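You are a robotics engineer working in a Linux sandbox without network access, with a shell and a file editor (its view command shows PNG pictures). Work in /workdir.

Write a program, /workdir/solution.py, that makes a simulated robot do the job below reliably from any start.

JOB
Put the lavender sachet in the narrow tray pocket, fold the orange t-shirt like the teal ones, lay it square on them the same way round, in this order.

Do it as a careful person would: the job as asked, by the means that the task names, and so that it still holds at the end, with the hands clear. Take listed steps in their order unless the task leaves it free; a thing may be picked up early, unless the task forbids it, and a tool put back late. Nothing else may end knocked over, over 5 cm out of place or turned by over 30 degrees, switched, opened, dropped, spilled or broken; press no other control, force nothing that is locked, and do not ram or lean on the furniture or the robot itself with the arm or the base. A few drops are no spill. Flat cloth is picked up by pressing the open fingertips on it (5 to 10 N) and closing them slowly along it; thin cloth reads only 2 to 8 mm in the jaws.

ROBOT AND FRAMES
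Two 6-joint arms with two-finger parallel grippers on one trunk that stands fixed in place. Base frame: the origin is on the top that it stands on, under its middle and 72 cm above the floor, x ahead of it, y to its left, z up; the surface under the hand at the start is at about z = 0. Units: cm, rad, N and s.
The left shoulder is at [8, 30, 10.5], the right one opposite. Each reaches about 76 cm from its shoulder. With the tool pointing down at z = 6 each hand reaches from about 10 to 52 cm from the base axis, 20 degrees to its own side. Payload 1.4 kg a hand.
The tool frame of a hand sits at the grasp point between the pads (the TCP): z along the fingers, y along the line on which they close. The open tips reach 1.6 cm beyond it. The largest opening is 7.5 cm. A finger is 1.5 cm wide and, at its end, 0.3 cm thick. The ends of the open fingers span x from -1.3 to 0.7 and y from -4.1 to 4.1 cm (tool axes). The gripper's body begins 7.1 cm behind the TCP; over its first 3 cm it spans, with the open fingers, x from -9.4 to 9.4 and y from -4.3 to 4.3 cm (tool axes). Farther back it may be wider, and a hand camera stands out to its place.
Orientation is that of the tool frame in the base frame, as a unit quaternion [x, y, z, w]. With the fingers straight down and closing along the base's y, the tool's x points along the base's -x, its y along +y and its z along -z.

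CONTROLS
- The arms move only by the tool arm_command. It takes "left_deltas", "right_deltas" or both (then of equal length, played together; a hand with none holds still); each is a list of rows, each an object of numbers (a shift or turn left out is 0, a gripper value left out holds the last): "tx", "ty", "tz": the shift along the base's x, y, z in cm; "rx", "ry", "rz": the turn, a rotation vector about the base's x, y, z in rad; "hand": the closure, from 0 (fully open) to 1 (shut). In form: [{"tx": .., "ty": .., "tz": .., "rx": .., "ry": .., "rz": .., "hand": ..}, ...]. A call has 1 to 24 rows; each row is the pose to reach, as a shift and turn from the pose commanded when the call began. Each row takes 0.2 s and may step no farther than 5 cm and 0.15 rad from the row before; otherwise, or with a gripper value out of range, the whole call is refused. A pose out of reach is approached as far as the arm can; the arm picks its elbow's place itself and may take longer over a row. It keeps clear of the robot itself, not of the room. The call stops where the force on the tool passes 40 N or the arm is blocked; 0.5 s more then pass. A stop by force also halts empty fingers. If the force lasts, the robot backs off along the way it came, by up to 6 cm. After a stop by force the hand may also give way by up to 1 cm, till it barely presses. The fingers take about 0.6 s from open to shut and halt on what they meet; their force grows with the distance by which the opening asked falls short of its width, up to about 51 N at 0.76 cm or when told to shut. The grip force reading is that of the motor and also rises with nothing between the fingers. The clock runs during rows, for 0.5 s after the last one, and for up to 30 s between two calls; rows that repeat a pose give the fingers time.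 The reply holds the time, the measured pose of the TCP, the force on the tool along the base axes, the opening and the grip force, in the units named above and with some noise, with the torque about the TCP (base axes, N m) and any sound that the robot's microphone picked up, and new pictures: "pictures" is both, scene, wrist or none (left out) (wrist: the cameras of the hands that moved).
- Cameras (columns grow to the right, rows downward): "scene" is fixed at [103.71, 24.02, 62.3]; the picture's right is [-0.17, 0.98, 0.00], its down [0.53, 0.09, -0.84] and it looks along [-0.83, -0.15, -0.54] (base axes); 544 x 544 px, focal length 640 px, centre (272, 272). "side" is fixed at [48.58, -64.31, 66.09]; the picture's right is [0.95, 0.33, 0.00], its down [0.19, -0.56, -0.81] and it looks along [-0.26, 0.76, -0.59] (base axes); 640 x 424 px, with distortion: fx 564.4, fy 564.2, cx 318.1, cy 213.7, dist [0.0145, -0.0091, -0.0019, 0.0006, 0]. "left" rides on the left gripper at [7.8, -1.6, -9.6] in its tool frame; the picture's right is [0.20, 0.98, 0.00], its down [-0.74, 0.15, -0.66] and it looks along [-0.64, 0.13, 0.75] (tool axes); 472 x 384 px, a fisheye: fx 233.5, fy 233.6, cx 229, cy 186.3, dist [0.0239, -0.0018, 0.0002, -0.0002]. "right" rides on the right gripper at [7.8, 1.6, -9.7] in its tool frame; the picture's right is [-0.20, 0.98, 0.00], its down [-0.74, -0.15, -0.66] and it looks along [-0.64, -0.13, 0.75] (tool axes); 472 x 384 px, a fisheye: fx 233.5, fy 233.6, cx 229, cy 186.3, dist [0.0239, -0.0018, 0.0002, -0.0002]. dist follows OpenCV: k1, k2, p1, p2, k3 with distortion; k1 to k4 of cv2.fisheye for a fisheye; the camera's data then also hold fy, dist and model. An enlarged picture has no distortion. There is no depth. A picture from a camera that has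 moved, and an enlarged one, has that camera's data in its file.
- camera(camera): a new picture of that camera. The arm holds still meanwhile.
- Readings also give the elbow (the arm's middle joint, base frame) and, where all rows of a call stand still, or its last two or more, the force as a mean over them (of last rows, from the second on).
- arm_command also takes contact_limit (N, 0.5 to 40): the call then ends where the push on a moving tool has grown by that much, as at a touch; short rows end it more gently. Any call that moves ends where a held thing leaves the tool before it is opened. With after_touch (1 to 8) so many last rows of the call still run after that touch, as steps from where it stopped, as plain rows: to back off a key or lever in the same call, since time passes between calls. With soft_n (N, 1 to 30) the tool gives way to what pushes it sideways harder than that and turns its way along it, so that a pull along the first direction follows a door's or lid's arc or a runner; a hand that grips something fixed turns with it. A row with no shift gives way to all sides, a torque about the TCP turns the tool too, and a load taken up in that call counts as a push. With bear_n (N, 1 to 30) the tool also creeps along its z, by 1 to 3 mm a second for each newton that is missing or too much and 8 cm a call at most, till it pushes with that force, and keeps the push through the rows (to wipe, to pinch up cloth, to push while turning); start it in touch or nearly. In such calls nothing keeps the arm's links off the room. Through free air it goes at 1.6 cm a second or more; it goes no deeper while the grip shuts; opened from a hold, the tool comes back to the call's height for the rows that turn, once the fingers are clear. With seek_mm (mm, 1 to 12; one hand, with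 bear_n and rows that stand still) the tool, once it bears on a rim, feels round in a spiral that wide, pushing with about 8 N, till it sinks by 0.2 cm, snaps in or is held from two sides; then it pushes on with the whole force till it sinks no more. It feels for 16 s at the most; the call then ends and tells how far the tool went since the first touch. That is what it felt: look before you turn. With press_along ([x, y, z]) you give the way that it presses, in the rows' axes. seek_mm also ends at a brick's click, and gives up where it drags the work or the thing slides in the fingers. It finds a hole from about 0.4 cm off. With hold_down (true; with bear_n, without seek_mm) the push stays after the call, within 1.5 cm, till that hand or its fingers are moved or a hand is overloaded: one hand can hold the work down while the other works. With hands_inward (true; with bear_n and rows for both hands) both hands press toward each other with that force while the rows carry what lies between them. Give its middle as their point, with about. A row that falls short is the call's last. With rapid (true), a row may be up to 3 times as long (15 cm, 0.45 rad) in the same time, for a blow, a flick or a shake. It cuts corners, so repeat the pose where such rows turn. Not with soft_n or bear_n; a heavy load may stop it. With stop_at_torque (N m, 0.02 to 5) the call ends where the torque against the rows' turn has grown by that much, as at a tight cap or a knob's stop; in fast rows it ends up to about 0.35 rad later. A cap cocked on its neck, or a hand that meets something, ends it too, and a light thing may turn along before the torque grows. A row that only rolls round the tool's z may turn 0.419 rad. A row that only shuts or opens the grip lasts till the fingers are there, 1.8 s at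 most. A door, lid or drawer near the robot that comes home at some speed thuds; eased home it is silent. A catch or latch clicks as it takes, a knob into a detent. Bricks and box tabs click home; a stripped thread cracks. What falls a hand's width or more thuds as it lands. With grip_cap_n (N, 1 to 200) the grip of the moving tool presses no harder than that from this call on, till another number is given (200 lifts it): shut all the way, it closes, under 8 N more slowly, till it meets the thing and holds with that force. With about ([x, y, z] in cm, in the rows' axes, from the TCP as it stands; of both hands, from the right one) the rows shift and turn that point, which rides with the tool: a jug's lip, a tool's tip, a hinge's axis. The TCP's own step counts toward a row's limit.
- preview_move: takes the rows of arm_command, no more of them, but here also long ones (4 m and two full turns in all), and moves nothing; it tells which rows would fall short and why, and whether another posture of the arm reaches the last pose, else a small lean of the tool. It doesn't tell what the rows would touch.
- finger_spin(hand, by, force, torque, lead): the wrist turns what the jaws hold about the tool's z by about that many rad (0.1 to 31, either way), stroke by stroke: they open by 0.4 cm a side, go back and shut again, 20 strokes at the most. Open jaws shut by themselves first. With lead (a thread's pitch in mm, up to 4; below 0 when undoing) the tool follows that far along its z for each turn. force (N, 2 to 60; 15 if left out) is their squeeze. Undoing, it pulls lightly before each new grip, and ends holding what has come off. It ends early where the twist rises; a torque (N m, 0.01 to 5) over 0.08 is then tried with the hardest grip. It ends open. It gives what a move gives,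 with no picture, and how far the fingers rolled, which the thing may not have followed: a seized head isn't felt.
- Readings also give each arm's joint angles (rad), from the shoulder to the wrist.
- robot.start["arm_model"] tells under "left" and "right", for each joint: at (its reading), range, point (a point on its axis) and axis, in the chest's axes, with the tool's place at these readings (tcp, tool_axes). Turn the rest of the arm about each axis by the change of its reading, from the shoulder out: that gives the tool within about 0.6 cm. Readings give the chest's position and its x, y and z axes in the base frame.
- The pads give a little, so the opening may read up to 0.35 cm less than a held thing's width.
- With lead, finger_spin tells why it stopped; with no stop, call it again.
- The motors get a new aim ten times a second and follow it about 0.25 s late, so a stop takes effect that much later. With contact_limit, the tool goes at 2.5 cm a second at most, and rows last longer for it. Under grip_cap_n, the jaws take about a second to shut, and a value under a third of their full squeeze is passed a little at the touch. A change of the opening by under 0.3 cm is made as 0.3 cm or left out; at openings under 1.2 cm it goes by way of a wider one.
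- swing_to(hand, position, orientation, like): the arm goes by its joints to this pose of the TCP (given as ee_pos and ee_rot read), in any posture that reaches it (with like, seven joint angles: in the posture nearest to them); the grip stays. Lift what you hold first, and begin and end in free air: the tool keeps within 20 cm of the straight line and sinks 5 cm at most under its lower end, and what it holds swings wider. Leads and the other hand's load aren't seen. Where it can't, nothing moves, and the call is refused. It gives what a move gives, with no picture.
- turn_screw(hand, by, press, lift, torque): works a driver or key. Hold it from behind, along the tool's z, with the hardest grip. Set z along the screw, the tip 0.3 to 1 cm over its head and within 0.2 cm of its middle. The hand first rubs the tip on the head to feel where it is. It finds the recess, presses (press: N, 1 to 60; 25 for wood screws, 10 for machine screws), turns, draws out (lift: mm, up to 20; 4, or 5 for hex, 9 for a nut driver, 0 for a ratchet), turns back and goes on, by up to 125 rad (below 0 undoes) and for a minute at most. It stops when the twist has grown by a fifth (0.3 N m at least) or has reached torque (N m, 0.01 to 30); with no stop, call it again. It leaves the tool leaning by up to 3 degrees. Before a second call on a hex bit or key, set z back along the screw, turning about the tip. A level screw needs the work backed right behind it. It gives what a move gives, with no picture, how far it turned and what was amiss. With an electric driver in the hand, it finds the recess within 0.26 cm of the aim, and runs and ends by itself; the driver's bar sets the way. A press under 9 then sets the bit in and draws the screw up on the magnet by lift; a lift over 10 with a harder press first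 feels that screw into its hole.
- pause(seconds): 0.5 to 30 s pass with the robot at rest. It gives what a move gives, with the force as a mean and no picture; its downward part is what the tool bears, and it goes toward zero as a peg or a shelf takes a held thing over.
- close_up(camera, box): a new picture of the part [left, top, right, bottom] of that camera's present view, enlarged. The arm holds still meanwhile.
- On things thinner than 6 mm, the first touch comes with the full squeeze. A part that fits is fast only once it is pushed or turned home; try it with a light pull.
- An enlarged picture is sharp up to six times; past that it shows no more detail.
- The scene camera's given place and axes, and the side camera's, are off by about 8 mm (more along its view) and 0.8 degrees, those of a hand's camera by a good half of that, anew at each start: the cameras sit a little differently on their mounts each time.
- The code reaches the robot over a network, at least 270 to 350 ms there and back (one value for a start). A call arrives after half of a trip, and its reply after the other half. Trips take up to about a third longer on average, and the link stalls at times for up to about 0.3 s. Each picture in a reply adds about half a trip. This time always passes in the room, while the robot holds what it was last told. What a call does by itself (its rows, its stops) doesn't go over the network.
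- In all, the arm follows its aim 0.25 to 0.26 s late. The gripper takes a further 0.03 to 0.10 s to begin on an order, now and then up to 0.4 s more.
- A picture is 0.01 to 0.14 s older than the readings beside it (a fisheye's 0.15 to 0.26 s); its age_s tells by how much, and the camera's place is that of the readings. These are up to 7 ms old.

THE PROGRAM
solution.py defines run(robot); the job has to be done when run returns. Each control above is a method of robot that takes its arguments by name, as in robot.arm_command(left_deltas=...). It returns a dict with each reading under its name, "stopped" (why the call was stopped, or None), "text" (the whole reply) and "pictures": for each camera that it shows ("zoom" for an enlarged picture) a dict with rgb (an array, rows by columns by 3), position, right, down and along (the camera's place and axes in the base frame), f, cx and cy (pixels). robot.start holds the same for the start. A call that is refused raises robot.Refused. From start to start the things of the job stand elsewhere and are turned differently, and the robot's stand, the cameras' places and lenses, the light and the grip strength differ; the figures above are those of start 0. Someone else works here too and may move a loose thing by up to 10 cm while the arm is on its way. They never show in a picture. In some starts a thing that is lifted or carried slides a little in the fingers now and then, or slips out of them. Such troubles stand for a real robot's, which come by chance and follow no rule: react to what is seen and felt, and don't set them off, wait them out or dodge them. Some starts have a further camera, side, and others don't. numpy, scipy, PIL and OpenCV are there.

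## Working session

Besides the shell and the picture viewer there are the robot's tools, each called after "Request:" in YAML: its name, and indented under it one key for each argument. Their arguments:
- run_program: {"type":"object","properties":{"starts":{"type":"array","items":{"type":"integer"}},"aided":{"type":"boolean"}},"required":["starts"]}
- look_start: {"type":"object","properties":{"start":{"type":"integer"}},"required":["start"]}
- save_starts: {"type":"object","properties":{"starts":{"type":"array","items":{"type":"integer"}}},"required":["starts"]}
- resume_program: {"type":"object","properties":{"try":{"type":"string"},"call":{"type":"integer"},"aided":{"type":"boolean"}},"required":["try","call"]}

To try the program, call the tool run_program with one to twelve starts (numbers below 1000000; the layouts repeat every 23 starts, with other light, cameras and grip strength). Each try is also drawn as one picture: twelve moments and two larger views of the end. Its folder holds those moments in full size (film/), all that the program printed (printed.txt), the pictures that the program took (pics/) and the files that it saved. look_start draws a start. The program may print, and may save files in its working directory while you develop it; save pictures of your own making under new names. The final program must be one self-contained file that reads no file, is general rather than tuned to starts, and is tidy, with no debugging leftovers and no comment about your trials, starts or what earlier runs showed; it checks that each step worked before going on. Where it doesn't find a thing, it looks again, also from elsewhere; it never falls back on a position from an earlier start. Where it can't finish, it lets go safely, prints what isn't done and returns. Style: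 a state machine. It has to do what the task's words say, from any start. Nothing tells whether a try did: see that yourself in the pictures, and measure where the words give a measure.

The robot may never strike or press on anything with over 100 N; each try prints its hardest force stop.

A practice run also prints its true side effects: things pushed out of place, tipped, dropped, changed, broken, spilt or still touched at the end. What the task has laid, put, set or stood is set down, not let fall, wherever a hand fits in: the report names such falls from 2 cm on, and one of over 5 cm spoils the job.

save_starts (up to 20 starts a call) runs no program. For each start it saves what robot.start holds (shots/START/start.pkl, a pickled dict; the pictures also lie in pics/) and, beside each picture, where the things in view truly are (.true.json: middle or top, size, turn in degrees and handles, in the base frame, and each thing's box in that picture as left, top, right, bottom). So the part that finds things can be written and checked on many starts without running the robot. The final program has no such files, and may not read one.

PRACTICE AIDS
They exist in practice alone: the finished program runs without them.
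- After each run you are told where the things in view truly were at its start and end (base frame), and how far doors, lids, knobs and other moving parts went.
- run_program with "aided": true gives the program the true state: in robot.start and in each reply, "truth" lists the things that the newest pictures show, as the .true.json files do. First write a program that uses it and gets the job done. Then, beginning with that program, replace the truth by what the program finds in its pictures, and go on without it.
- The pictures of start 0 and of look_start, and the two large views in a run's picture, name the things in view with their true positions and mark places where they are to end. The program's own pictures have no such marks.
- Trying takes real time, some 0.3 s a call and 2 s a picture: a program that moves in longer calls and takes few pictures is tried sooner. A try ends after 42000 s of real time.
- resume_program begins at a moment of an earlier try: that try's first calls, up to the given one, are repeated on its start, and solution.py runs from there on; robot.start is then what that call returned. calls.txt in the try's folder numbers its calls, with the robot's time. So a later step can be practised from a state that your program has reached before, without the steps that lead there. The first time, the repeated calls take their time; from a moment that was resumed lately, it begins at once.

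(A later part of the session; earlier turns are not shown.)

View /tmp/a.png

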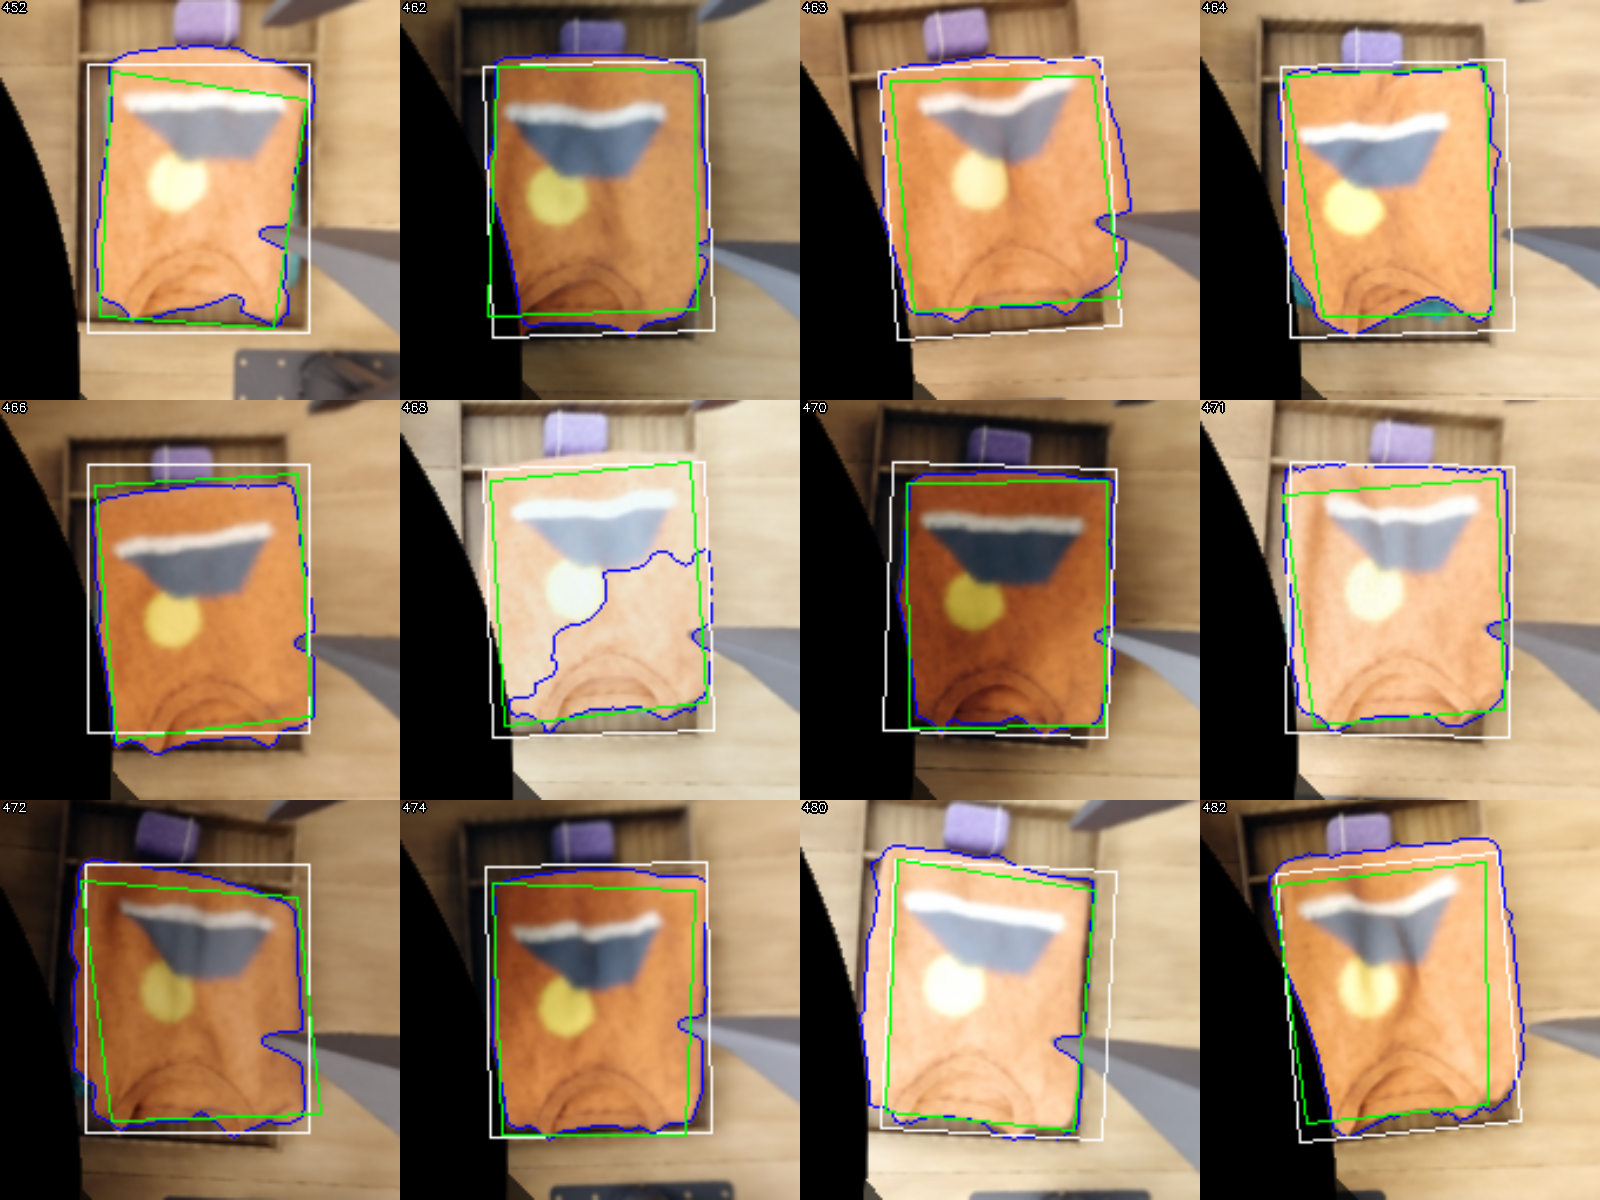

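```bash
cd /workdir; ls; cat build.sh; wc -l src/*
```

```text
ax.py
ax2.py
ax3.py
build.sh
chk.py
chk2.py
dev
fin.py
fin2.py
ga.py
gw.py
hd.py
hf.py
hs.py
hs2.py
lat.py
mont.py
pics
pk.py
pk2.py
prof.py
pull.py
runs
sa.py
seq.py
sf.py
sfs.py
sh.py
sheet.py
sheet2.py
shg.py
shots
slv.py
solution.py
src
src_014
src_015
src_016
src_017
src_018
src_021
src_024
src_025
src_027
src_028
src_029
src_030
src_031
src_032
src_033
src_033b
src_035
src_037
st3.py
start0
strip.py
t_top.py
top.py
#!/bin/bash
# build.sh [extra dev files]: no arguments = the final program
cd /workdir && cat src/a_kin.py src/b_arms.py src/c_see.py src/d_job.py "$@" > solution.py
  276 src/a_kin.py
  108 src/b_arms.py
  311 src/c_see.py
  783 src/d_job.py
 1478 total
```

```bash
cd /workdir; cat src/d_job.py
```

```text
# ---------------------------------------------------------------- handling cloth

PILE, TRAY, POCKET_FLOOR = (22.9, 18.9, 4.8), (33.6, 24.0, 2.4), 0.6
SHIRT_LENGTH, COLLAR, OVERHANG = 42.8, 5.3, 3.2
LEVEL_REACH = 55.0
HOVER, THINNEST_HOLD, FIRM_HOLD, ALL_LAYERS = 4.8, 0.08, 0.13, 0.55
AHEAD = np.array([1.0, 0.0])

# Paths of a fold, as shares of its length and of its height.
ROUND = tuple(((1 - math.cos(a)) / 2, math.sin(a)) for a in np.arange(1, 7) * math.pi / 6)
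HIGH = ((0.07, 0.38), (0.25, 0.73), (0.45, 1.0), (0.65, 1.0), (0.8, 0.9), (0.92, 0.45), (1.0, 0.0))

# Where the folded shirt is patted, from the middle of the pile: from its fold toward its collar, then once more.
PATS = ((7.5, 5), (7.5, 0), (7.5, -5), (3.5, -5), (3.5, 5), (-0.5, 5), (-0.5, -5), (-4.5, -5), (-4.5, 5),
        (1.5, 0), (5.5, 4), (5.5, -4), (8.5, -5.5), (8.5, 5.5))


def first_workable(plan, choices):
    """The first of several choices for which `plan` finds a way."""
    for choice in choices[:-1]:
        try:
            plan(choice)
            return choice
        except Trouble:
            continue
    return choices[-1]


class Grip:
    """A corner or edge of the shirt and the way to take it: the inner finger lands `bite` from it, along `inward`.

    While the jaws shut, the hand's dip grows by `rock`, which keeps the outer finger down at the cloth's edge.
    """

    def __init__(self, point, outward, inward, corner=False, offset=0.0, bite=3.3, opening=4.0, doubt=4.0, rock=0.0, **attitude):
        self.point, self.outward, self.inward = point, unit(outward), unit(inward)
        self.corner, self.offset, self.bite, self.opening, self.doubt, self.rock = corner, offset, bite, opening, doubt, rock
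        self.attitudes = attitudes(self.inward, **attitude)

    def inside(self, depth):
        return self.point + self.offset + depth * self.inward

    def middle(self):
        return self.inside(self.bite - self.opening / 2)

    def find(self, outline, reach):
        if self.corner:
            return outline.corner(self.outward, self.point, reach)
        return outline.edge(self.point, self.outward, reach)


class Handling:
    """Looking at the shirt, taking hold of it and letting it go."""

    def __init__(self, robot):
        self.arms = Arms(robot)
        self.eyes = Eyes(self.arms)
        self.lane, self.table, self.tray = 0.0, None, None

    def outline(self, *views):
        outline = Outline()
        for view in views:
            outline.add(view, self.table)
        return outline

    def parked(self, hand):
        p = [26, self.lane + SIDE[hand] * 26, 19]
        return To(p, tool(0.3 * azimuth(hand, p)))

    def park(self):
        """Takes the hands out of the fixed camera's view of the work."""
        step = {hand: self.parked(hand) for hand in HANDS}
        if any(norm(step[hand].p - self.arms.aim[hand][0]) > 0.1 for hand in HANDS):
            apart = self.shifted(HANDS, lambda hand: [9, 3 * SIDE[hand]], 2)
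            self.arms.move(*first_workable(self.arms.plan, [[step], [apart, step]]))

    def tour(self, z):
        """Views of the table from the hands, one place after another."""
        for hand, y in (('left', 40), ('left', 22), ('left', 4), ('right', -14), ('right', -32)):
            for x in (46, 32):
                self.arms.move({other: self.parked(other) for other in HANDS} | {hand: To([x, y, 15], tool(azimuth(hand, [x, y])), WIDE_OPEN)},
                               look=True)
                yield self.eyes.hand(hand, z)

    def search(self, name, find, z):
        """Looks with the hands for a thing that the fixed camera doesn't show."""
        found = next(filter(None, map(find, self.tour(z))), None)
        if found is None:
            raise Trouble(f'the {name} is not in sight')
        return found

    def scene_outline(self, z):
        """The outline in the fixed camera's picture, sharpened by an enlarged one."""
        outline = self.outline(self.eyes.scene(z))
        if outline.cloth.any():
            outline.add(self.eyes.scene(z, grown(outline.cloth, 6 * SCALE)), self.table)
        return outline

    def hand_view(self, hand, near, z, radius=9):
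        """The newest view from a hand; where glare hides the colours around `near`, an enlarged one of that part."""
        view, around = self.eyes.hand(hand, z), norm(GRID - near) < radius
        return view if view.glare(around) < 0.25 else self.eyes.hand(hand, z, around & view.seen)

    def overview(self, z=0.3):
        self.park()
        outline = self.scene_outline(z)
        if area(outline.cloth) < 100:
            outline = self.outline(*self.tour(z))
        if area(outline.cloth) < 100:
            raise Trouble('the shirt is not in sight')
        return outline

    def abreast(self, x, span, z, R=None, rows=1):
        """A step that holds the hands side by side over the lane."""
        places = {hand: [x, self.lane + SIDE[hand] * span / 2, z] for hand in HANDS}
        return {hand: To(p, R[hand] if R else tool(azimuth(hand, p)), rows=rows) for hand, p in places.items()}

    def shifted(self, hands, level, up, jaws=None, rows=1):
        """A step that shifts hands from where they are now; `level` gives each hand's shift along the table."""
        return {hand: To(off_base(hand, self.arms.aim[hand][0] + at(level(hand), up)), None, jaws, rows) for hand in hands}

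    def look_closely(self, hand, grip, z=0.2, farther=0.0):
        """Moves a grip to where the hand's camera sees it, if that is within its doubt or `farther` beyond."""
        reach, outline = grip.doubt + farther, self.outline(self.hand_view(hand, grip.point, z))
        found = grip.find(outline, reach + 1)
        if found is not None and norm(found - grip.point) < reach:
            grip.point = found
        return outline

    def keep_off_tray(self, grip, margin):
        """Shifts a grip whose outer finger would come within `margin` of the tray's wall."""
        finger = grip.inside(grip.bite - grip.opening)
        if self.tray.covers(finger, TRAY, margin):
            grip.offset = grip.offset - (self.tray.t(finger) + TRAY[1] / 2 + margin) * self.tray.across

    def pinch_attitudes(self, grips):
        return self.arms.choose({hand: ([at(grip.middle(), z) for z in (-0.5, HOVER)], *grip.attitudes) for hand, grip in grips.items()})

    def approach(self, step):
        """Comes down to a step from above, and takes pictures there."""
        self.arms.move({hand: to._replace(p=off_base(hand, to.p + 3 * UP)) for hand, to in step.items()}, step, look=True)

    def pinch(self, grips, press=0.7):
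        """Takes the grips, a dict by hand, pressing the open fingertips on the cloth and closing them along it.

        The hands' cameras correct the grips, and a hand that closes on nothing looks and tries again, with a deeper bite.
        """
        arms, R = self.arms, self.pinch_attitudes(grips)
        for hand, grip in grips.items():
            grip.inward = unit(R[hand][:2, 1] * np.sign(R[hand][:2, 1] @ grip.inward))
        empty = grips

        def step(z, opening=1.0, rows=1):
            return {hand: To(at(grip.middle(), z), lean(R[hand], grip.inward, -opening * grip.rock * (1 - attempt / 3)), opening * grip.opening, rows)
                    for hand, grip in empty.items()}

        for attempt in range(3):
            if attempt:
                arms.move(step(0.8, rows=4), step(HOVER), look=True)
            else:
                self.approach(step(HOVER))
            for hand, grip in empty.items():
                self.look_closely(hand, grip, farther=3.0 * attempt)
                self.keep_off_tray(grip, 0.9 + 0.8 * attempt)
            self.shut(step(2.2, rows=2), step(-press, rows=3), step(-press - 0.1), step(-press - 0.4 - 0.3 * attempt, 0, 5), step(-0.9, 0, 2))
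            empty = {hand: grip for hand, grip in grips.items() if arms.width(hand) < FIRM_HOLD}
            if not empty:
                return
            for grip in empty.values():
                grip.bite, grip.opening = grip.bite + 1.0, min(grip.opening + 1.0, WIDE_OPEN)
        raise Trouble('the fingers close on nothing')

    def shut(self, *steps):
        """Plays steps that end with shut jaws; cloth that escapes a finger on the way doesn't end them."""
        try:
            self.arms.move(*steps)
        except Slipped:
            self.arms.move(steps[-1], steps[-1])

    def gather(self, grips):
        """Takes a stack of layers by its sides: the inner fingers hold it down and the outer ones push its edges up to them.

        Returns the outlines that the hands saw just before.
        """
        arms, R = self.arms, self.pinch_attitudes(grips)

        def step(closure, z, rows=1):
            poses = {}
            for hand, grip in grips.items():
                opening, leant = (1 - closure) * grip.opening, lean(R[hand], grip.inward, closure * grip.rock)
                to_inner = leant[:, 1] * np.sign(leant[:2, 1] @ grip.inward) * opening / 2
                middle = grip.inside(grip.bite - 0.8 * closure) - to_inner[:2]
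                poses[hand] = To(at(middle, z + abs(to_inner[2])), leant, opening, rows)
            return poses

        self.approach(step(0, HOVER))
        outlines = [self.look_closely(hand, grip, 0.8) for hand, grip in grips.items()]
        self.shut(step(0, 2.5, 2), step(0, -0.4, 3), step(0, -0.5), step(0.5, -0.5, 4), step(1, -0.3, 4), step(1, -0.2, 2))
        return outlines

    def withdraw(self, grips, frame):
        """Opens hands that have gathered the sides of a stack, and draws them out past its edges, which spreads them again."""
        def step(share, up, rows):
            return self.shifted(grips, lambda hand: SIDE[hand] * share * (grips[hand].bite + 0.5) * frame.across, up, 3.0, rows)

        self.arms.move(step(0.25, 0.6, 4), step(1.0, 2.2, 4), step(1.15, 8, 2))

    def swing_over(self, landings, path, height, stride=3.0):
        """Carries the hands along a path to their landings, a dict of hand -> (position, orientation)."""
        steps = [{} for _ in path]
        for hand, (p, R) in landings.items():
            start, R_start = at(self.arms.aim[hand][0], 0.2), self.arms.aim[hand][1]
            for i, (share, rise) in enumerate(path):
                turned = turn((i + 1) / len(path) * turn_between(R_start, R))
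                steps[i][hand] = To(start + share * (p - start) + rise * height * UP, turned @ R_start)
        self.carry(*steps, stride=stride)

    def carry(self, *steps, **options):
        """Moves with something in the hands, and checks that it stayed there."""
        holding = [hand for hand in HANDS if self.arms.jaws[hand] == 0]
        self.arms.move(*steps, **options)
        if any(self.arms.width(hand) < THINNEST_HOLD for hand in holding):
            raise Slipped('the fingers have lost their hold')

    def let_go(self, wipes):
        """Opens the hands and draws each along its wipe, which rolls out the pinched tuft, then lifts them."""
        def step(share, up, rows):
            return self.shifted(wipes, lambda hand: share * wipes[hand], up, 2.8, rows)

        self.arms.move(step(0.4, 0.1, 3), step(1.0, 0.3, 2), step(1.25, 7.0, 2))

    @staticmethod
    def touch(frame, s, t, z, jaws, rows=1):
        """A step that brings the left fingertips, pointing down, to a place in a frame."""
        xy = frame.point(s, t)
        return {'left': To(at(xy, z + droop('left', xy)), tool(angle(frame.along)), jaws, rows)}

    def pat(self, frame, places, z):
        """Pats the cloth down to the height z with open fingers, at places (s, t) in a frame."""
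        stroke = (6, 1), (0, 3), (0, 1), (5.5, 2)
        self.arms.move(self.touch(frame, *places[0], z + 9, 3.6),
                       *(self.touch(frame, *place, z + up, 3.6, rows) for place in places for up, rows in stroke))

    def nudge(self, frame, stations, t, z):
        """Pushes in the cloth that reaches out beyond t at these stations along a frame, with the fingertips at the height z."""
        outside = t + 5.2 * np.sign(t)
        stroke = (outside, 2), (t, 4), (t, 1), (outside, 2)
        self.arms.move(self.touch(frame, stations[0], outside, z + 6, 0.6),
                       *(self.touch(frame, s, across, z, 0.6, rows) for s in stations for across, rows in stroke),
                       self.touch(frame, stations[-1], outside, z + 6, 0.6, 2))


# ---------------------------------------------------------------- the job

Part = namedtuple('Part', 'stations held unfolded widest crease follows ahead bite')


class Job(Handling):
    """The state machine. Each state looks, checks what came before, acts, and returns the next state."""

    MOST_VISITS, MOST_TROUBLES, MOST_SPREADS = 12, 4, 4
    PARTS = (Part((4, 7), 6.5, 15.0, 12.0, 8.2, 0.55, -0.7, 2.5), Part((27, 30, 33), 30, 18.7, 12.0, 8.15, 0.0, 1.1, 2.8))

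    def __init__(self, robot):
        super().__init__(robot)
        self.pile = self.shirt = None
        self.table_edge, self.hem_width = 0.0, 16.5
        self.visits, self.troubles, self.folds, self.misses = Counter(), Counter(), Counter(), Counter()
        self.to_do = ['put the sachet in the pocket', 'fold the t-shirt', 'lay it on the pile']

    def run(self):
        state = self.survey
        while state and self.visits[state] < self.MOST_VISITS and self.troubles[state] < self.MOST_TROUBLES:
            self.visits[state] += 1
            try:
                state = state()
            except Exception as trouble:
                print(f'{state.__name__}: {trouble}')
                self.troubles[state] += 1
                state = self.recover(state)
        self.release_all()
        print('Not done: ' + '; '.join(self.to_do) if self.to_do else 'Done.')

    def done(self, task):
        self.to_do = [other for other in self.to_do if task not in other]

    def recover(self, state):
        """Lets go, and goes back to the state that looks at how things lie now."""
        self.release_all()
        self.eyes.forget()
        return {self.spread_by_sleeves: self.take_first_sleeve, self.spread_by_hem: self.check_flat, self.check_flat: self.spread_by_hem,
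                self.sight_shirt: self.fold_sides, self.fold_in_half: self.check_fold, self.stack: self.check_fold,
                self.smooth: self.check_stack}.get(state, state)

    def release_all(self):
        """Sets down what the hands hold and takes them out of the way; a step that fails is tried again."""
        for step in (self.set_down, self.open_hands, self.lift_hands, self.park):
            for _ in range(3):
                try:
                    step()
                    break
                except Trouble as trouble:
                    print(f'letting go: {trouble}')

    def set_down(self):
        arms = self.arms
        raised = [hand for hand in HANDS if arms.jaws[hand] == 0 and arms.width(hand) >= THINNEST_HOLD and arms.aim[hand][0][2] > 3.5]
        if raised:
            too_near_tray = max(arms.aim[hand][0][1] for hand in raised) - self.lane - 14
< truncated lines 312-543 >
...HANDS} for up in (0.7, 2.0, 3.3, 4.6)])
        self.pinch(grips)
        for hand in HANDS:
            self.eyes.calibrate(corners[hand], grips[hand].point, 0.3)
        self.lane = min(np.clip(-9, self.beside_pile(34), self.beside_pile(32.2)), 3)
        up, span = grips['right'].offset @ hem.along - 0.7, 26.5
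        last = self.table_edge - SHIRT_LENGTH
        near = max(np.clip(last - 1.7, 13.5, 17.0), min(clear_of_base(self.lane - 8, 12.5) + 5.6, last + 0.7), clear_of_base(self.lane - span / 2, 12.0)) + up
        ends = self.abreast(near, span, 1.4)
        R = self.arms.choose({hand: ([np.array(ends[hand].p)], *attitudes(0.2 * AHEAD - [0, SIDE[hand]], turned=[SIDE[hand]], firm=0.3))
                              for hand in HANDS})

        def beyond_edge(by, z, rows=1):
            reach = min(farthest_x(hand, self.lane + SIDE[hand] * span / 2, z - up) for hand in HANDS)
            return self.abreast(min(self.table_edge + by, reach), span, z - up, rows=rows)

        self.carry(self.shifted(HANDS, lambda hand: 2 * hem.along, 6.4, rows=2), beyond_edge(-18, 28.5), beyond_edge(-1, 46),
                   beyond_edge(3.5, 44, 2), beyond_edge(4.5, 41.5, 2))
        self.carry(beyond_edge(0, 38.5, 2), self.abreast(near + 19, span, 17.3),
                   self.abreast(near + 6, span, 5.0, R), self.abreast(near, span, 1.4, R, rows=3))
        self.let_go({hand: np.zeros(2) for hand in HANDS})
        return self.check_flat

    def check_flat(self):
        flat = self.measure(self.overview())
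        return self.sight_shirt if flat or self.visits[self.spread_by_hem] >= self.MOST_SPREADS else self.spread_by_hem

    def sight_shirt(self):
        """Lets the hands find the hem's corners and the collar's points, which sets the fixed camera right for the folding."""
        outline, shirt = self.overview(), self.shirt
        corners = self.near_corners(self.overview(0.8))[0]
        places = {hand: off_base(hand, at(corners[hand] + 2 * shirt.along, 5.5)) for hand in HANDS}
        self.approach({hand: To(p, tool(azimuth(hand, p) + 0.9 * SIDE[hand]), WIDE_OPEN) for hand, p in places.items()})
        for hand, seen in corners.items():
            found = self.outline(self.hand_view(hand, seen, 0.8)).corner(unit(SIDE[hand] * shirt.across - 1.2 * shirt.along), seen, 6)
            if found is not None:
                self.eyes.calibrate(seen, found, 0.8, weight=4.0)
                corners[hand] = found
        if self.shows_collar(outline, shirt):
            seen = self.collar_points(outline, shirt)
            found = self.collar_points(self.outline(self.view_of_collar(self.far_end(outline, shirt))), shirt)
            for hand in HANDS:
                if abs((found[hand] - corners[hand]) @ shirt.along - SHIRT_LENGTH) < 3.0:
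                    self.eyes.calibrate(seen[hand], found[hand], 0.3, weight=1.5)
        self.measure(self.overview())
        return self.fold_sides

    # ---- folding

    def half_width(self, outline, hand, stations):
        """How far the shirt reaches out on a hand's side, at most, at these distances from the hem."""
        outward = SIDE[hand] * self.shirt.across
        edges = [outline.edge(self.shirt.point(s) + 15 * outward, outward, reach=11) for s in stations]
        return max((SIDE[hand] * self.shirt.t(edge) for edge in edges if edge is not None), default=None)

    def fold_sides(self):
        """Folds in the next part of a side that still reaches out too far."""
        outline = self.overview(0.8)
        for hand in HANDS:
            for part in self.PARTS:
                reach = self.half_width(outline, hand, part.stations)
                if (reach or part.unfolded * (not self.folds[hand, part])) > part.widest and self.folds[hand, part] < 2:
                    self.folds[hand, part] += 1
                    self.fold_part(hand, part, reach or part.unfolded)
                    return self.fold_sides
        return self.fold_in_half

    def fold_part(self, hand, part, reach):
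        shirt, outward = self.shirt, SIDE[hand] * self.shirt.across
        seen = shirt.point(part.held) + reach * outward
        grip = Grip(seen, outward, -outward, bite=part.bite, opening=part.bite + 0.8)
        self.pinch({hand: grip})
        held = grip.inside(grip.bite)
        crease = part.crease + part.follows * (grip.point - seen) @ outward - 0.4 * np.clip(part.unfolded - 1.2 - reach, 0, 2.5)
        landing = held - 2 * max((held - shirt.origin) @ outward - crease, 1.5) * outward + part.ahead * shirt.along
        height = max(3.2, 0.36 * norm(landing - grip.middle()))
        self.swing_over({hand: (at(landing, 2.3), lean(self.arms.aim[hand][1], outward, 0.45))}, ROUND, height)
        self.let_go({hand: -2.5 * outward})

    def hem_offset(self, outline, frame):
        """How far the hem's middle lies left of a frame's axis, now that the sides are folded in. Notes its width if both sides show."""
        sides = {hand: outline.edge(frame.point(4.5, SIDE[hand] * 8), SIDE[hand] * frame.across, half=2.5) for hand in HANDS}
        sides = {hand: frame.t(side) for hand, side in sides.items() if side is not None}
        if len(sides) == 2:
            self.hem_width = sides['left'] - sides['right']
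        return np.clip(np.mean([t - SIDE[hand] * self.hem_width / 2 for hand, t in sides.items()] or [0.0]), -3.0, 3.0)

    def shoulders(self, outline, collar):
        """For each hand the place on the shoulder's edge that lies just within the side's crease."""
        shirt, points = self.shirt, {}
        for hand, point in collar.items():
            outward = SIDE[hand] * shirt.across
            side = outline.edge(point + 3.2 * outward - 3.5 * shirt.along, outward, 4.5, 1.0)
            beside = 1.5 if side is None else np.clip((side - point) @ outward - 0.8, 0.0, 3.0)
            points[hand] = point + beside * outward - (0.6 + 0.55 * beside) * shirt.along
        return points

    def draw_out(self, collar):
        """Draws the shirt, held at its shoulders, away from the robot: this straightens it and makes room behind its hem.

        `collar` tells how far along the shirt's frame the hands found the collar. Returns the frame at the hem.
        """
        shirt, hem = self.shirt, collar - SHIRT_LENGTH
        within_reach = min(farthest_x(hand, p[1], 3) - 9 - p[0] for hand, (p, _) in self.arms.aim.items())
        by = max(min(22 - shirt.point(hem)[0], within_reach), 2.0)
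        self.carry(self.shifted(HANDS, lambda hand: 0.3 * by * shirt.along, 2.5), self.shifted(HANDS, lambda hand: by * shirt.along, 3.5), stride=2.5)
        drawn = Frame(shirt.point(hem + by), shirt.along)
        middle = drawn.point(0, self.hem_offset(self.scene_outline(1.0), drawn))
        return Frame(middle, drawn.point(SHIRT_LENGTH) - middle)

    def fold_in_half(self):
        """Takes the shoulders, with the flaps on them, and lays the collar just beyond the hem."""
        hem, outline = self.shirt.point(0, self.hem_offset(self.overview(1.0), self.shirt)), self.overview(0.5)
        collar = self.collar_points(outline, self.shirt)
        neck = (collar['left'] + collar['right']) / 2
        shirt = self.shirt = Frame(hem, neck - hem)
        shoulders, back, outward = self.shoulders(outline, collar), -shirt.along, {hand: SIDE[hand] * shirt.across for hand in HANDS}
        grips = first_workable(self.pinch_attitudes, [
            {hand: Grip(shoulders[hand], shirt.along, back - 0.55 * outward[hand], offset=deeper * back, bite=4.0, opening=5.2, doubt=2.5,
                        rock=0.8 * dip, dip=dip, tilt=0.4, turned=[SIDE[hand]]) for hand in HANDS}
            for dip, deeper in ((0.3, 0), (0.15, 0), (0.15, 1), (0.05, 1), (0.05, 2), (0.05, 3))])
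        self.pinch(grips, press=1.3)
        found = {hand: shirt.s(neck + grip.point - shoulders[hand]) for hand, grip in grips.items()}
        below_neck = {hand: found[hand] - shirt.s(grip.middle()) for hand, grip in grips.items()}
        beside = {hand: shirt.t(grip.middle()) + 0.25 * SIDE[hand] for hand, grip in grips.items()}
        shirt = self.shirt = self.draw_out(np.mean(list(found.values())))
        landings = {hand: at(shirt.point(below_neck[hand] - OVERHANG, beside[hand]), 3.0) for hand in HANDS}

        def landing_attitudes(wipes):
            return self.arms.choose({hand: ([p, p + at(2.6 * wipes[hand], 0.6), p + at(2 * shirt.along, 4)],
                                            *attitudes(wipes[hand], 0.4, -0.2, True, [SIDE[hand]])) for hand, p in landings.items()})

        def step(along_wipe, up):
            return self.shifted(HANDS, lambda hand: along_wipe * wipes[hand], up, 3.4, 3)

        wipes = first_workable(landing_attitudes, [{hand: size * unit(back + out * outward[hand]) for hand in HANDS}
                                                   for size in (1.0, 0.4) for out in (0.15, -0.2, -0.6)])
        R = landing_attitudes(wipes)
        self.swing_over({hand: (landings[hand], R[hand]) for hand in HANDS}, HIGH, 15.5, stride=3.5)
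        self.arms.move(step(0.8, 0.1), step(2.6, 0.6), step(3.0, 7.5))
        return self.check_fold

    @staticmethod
    def extents(frame, points):
        """The near, far, right and left bounds of points in a frame."""
        if not len(points):
            raise Trouble("the folded shirt doesn't show")
        return (*np.percentile(frame.s(points), [0.5, 99]), *np.percentile(frame.t(points), [0.7, 99.3]))

    def squared(self, frame, points):
        """The frame, turned a little so that its box around the points is smallest."""
        def turned(by):
            return Frame(frame.origin, heading(angle(frame.along) + by))

        def cost(by):
            return math.log(np.prod([np.ptp(np.percentile(v, [2, 98])) for v in (turned(by).s(points), turned(by).t(points))])) + 0.6 * by ** 2

        return turned(min(np.arange(-0.25, 0.251, 0.01), key=cost))

    def check_fold(self):
        """Turns the shirt's frame square to the folded shirt, and shifts it if the hem can't be where it was left."""
        self.packet = GRID[largest(self.overview(1.3).cloth)]
        near, far, right, left = self.extents(self.shirt, self.packet)
        if far - near > 36:
            return self.fold_in_half
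        if not 17 < far - near < 28:
            raise Trouble('the shirt is not folded in half')
        shirt = self.squared(self.shirt, self.packet)
        _, far, right, left = self.extents(shirt, self.packet)
        self.shirt = Frame(shirt.point(np.clip(0, far - 21.5, far - 16.5), np.clip(0, (right + left) / 2 - 1.5, (right + left) / 2 + 1.5)), shirt.along)
        self.done('fold')
        return self.stack

    # ---- onto the pile

    def side_grip(self, hand, held, side):
        """The grip on a side of the folded shirt whose inner finger lands well within the lowest layer; after a miss, farther in."""
        inner = np.clip(self.hem_width, 15, 17.5) / 2 - 4.6 - 1.2 * min(self.misses[hand], 2)
        outward, bite = SIDE[hand] * self.shirt.across, np.clip(side - inner, 4.0, 6.6)
        return Grip(self.shirt.point(held) + side * outward, outward, -outward, offset=-max(side - inner - bite, 0) * outward, bite=bite,
                    opening=min(bite + 1.4, WIDE_OPEN), doubt=3.0, rock=0.25, dip=0.2, loose=True, turned=[SIDE[hand]], firm=2.0)

    def stack(self):
        """Lifts the folded shirt by the sides of its open end, lays it on the pile, the fold first, and draws it square."""
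        self.find_pile()
        arms, shirt = self.arms, self.shirt
        near, far, right, left = self.extents(shirt, self.packet)
        held = np.clip(near + 8.0, 4.4, 5.9) + 0.8 * self.troubles[self.stack]
        sides = self.extents(shirt, self.packet[abs(shirt.s(self.packet) - held) < 1.5])[:1:-1]
        grips = {hand: self.side_grip(hand, held, abs(t)) for hand, t in zip(HANDS, sides)}
        close_views = [shirt.s(GRID[largest(outline.cloth)]) for outline in self.gather(grips) if area(outline.cloth) > 100]
        missed = [hand for hand in HANDS if arms.width(hand) < ALL_LAYERS]
        if missed:
            self.misses.update(missed)
            arms.move(self.shifted(HANDS, lambda hand: np.zeros(2), 1.2))
            self.withdraw(grips, shirt)
            raise Trouble('the fingers missed some layers of the folded shirt')
        near = np.mean([near] + [np.clip(np.percentile(s, 0.3), near - 2, near + 2) for s in close_views])
        fingers = [grip.inside(grip.bite) for grip in grips.values()]
        start, half_span = Frame(np.mean(fingers, 0), shirt.along), norm(fingers[0] - fingers[1]) / 2 + 1.1
        end = Frame(self.pile.point(held + 0.5 - (near + far + PILE[0]) / 2, -0.35 * (right + left)),
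                    heading(angle(self.pile.along) - 0.02 - 0.0022 * self.pile.origin[1]))
        hang, top = far - held, PILE[2]
        R_start = {hand: lean(arms.aim[hand][1], grip.inward, 0.1) for hand, grip in grips.items()}

        def step(frame, s, z, rows=1, pitch=0.0):
            turned = turn(at(pitch * frame.across, 0)) @ turn([0, 0, angle(frame.along) - angle(start.along)])
            places = {hand: frame.point(s, SIDE[hand] * half_span) for hand in HANDS}
            return {hand: To(at(xy, z + droop(hand, xy)), turned @ R_start[hand], rows=rows) for hand, xy in places.items()}

        self.carry(step(start, 0.7, 4, 3), step(start, 0.3 * hang, 0.65 * hang), stride=3.0)
        self.carry(step(start, hang - 5, top + hang + 1.2), step(end, hang - 4.5, top + hang + 1.2), stride=3.2)
        self.carry(step(end, hang - 4.5, top + hang - 0.3, 2), step(end, hang - 5.5, top + 0.7 * hang), step(end, 5, top + 6.3, 1, 0.6),
                   step(end, 2.4, top + 4, 2, 0.6), step(end, 0, top + 2, 5, 0.35), stride=2.8)
        self.withdraw(grips, end)
        return self.smooth

    def smooth(self):
        """Pats the shirt flat on the pile, then nudges in the corners of its fold, which tend to flare."""
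        self.park()
        middle = Frame(self.pile.point(-PILE[0] / 2), self.pile.along)
        self.pat(middle, PATS, PILE[2] + 0.5)
        for side in (1, -1):
            self.nudge(middle, (9.0, 6.0), side * (PILE[1] / 2 - 0.8), PILE[2] + 1.0)
        return self.check_stack

    def check_stack(self):
        """Compares the shirt's size and place with the pile's."""
        self.park()
        middle = Frame(self.pile.point(-PILE[0] / 2), self.pile.along)
        view = self.eyes.scene(PILE[2] + 1, Frame(middle.point(0, -5), middle.along).covers(GRID, PILE, 10.0))
        cloth = view.shirt(self.table | middle.covers(GRID, PILE, 2.0))
        if cloth is not None and area(cloth) > 200:
            bounds = np.reshape(self.extents(middle, GRID[cloth]), (2, 2))
            if abs(np.ptp(bounds, axis=1) - PILE[:2]).max() < 3.0 and abs(bounds.mean(1)).max() < 3.0:
                self.done('pile')
        return None


def run(robot):
    Job(robot).run()
```

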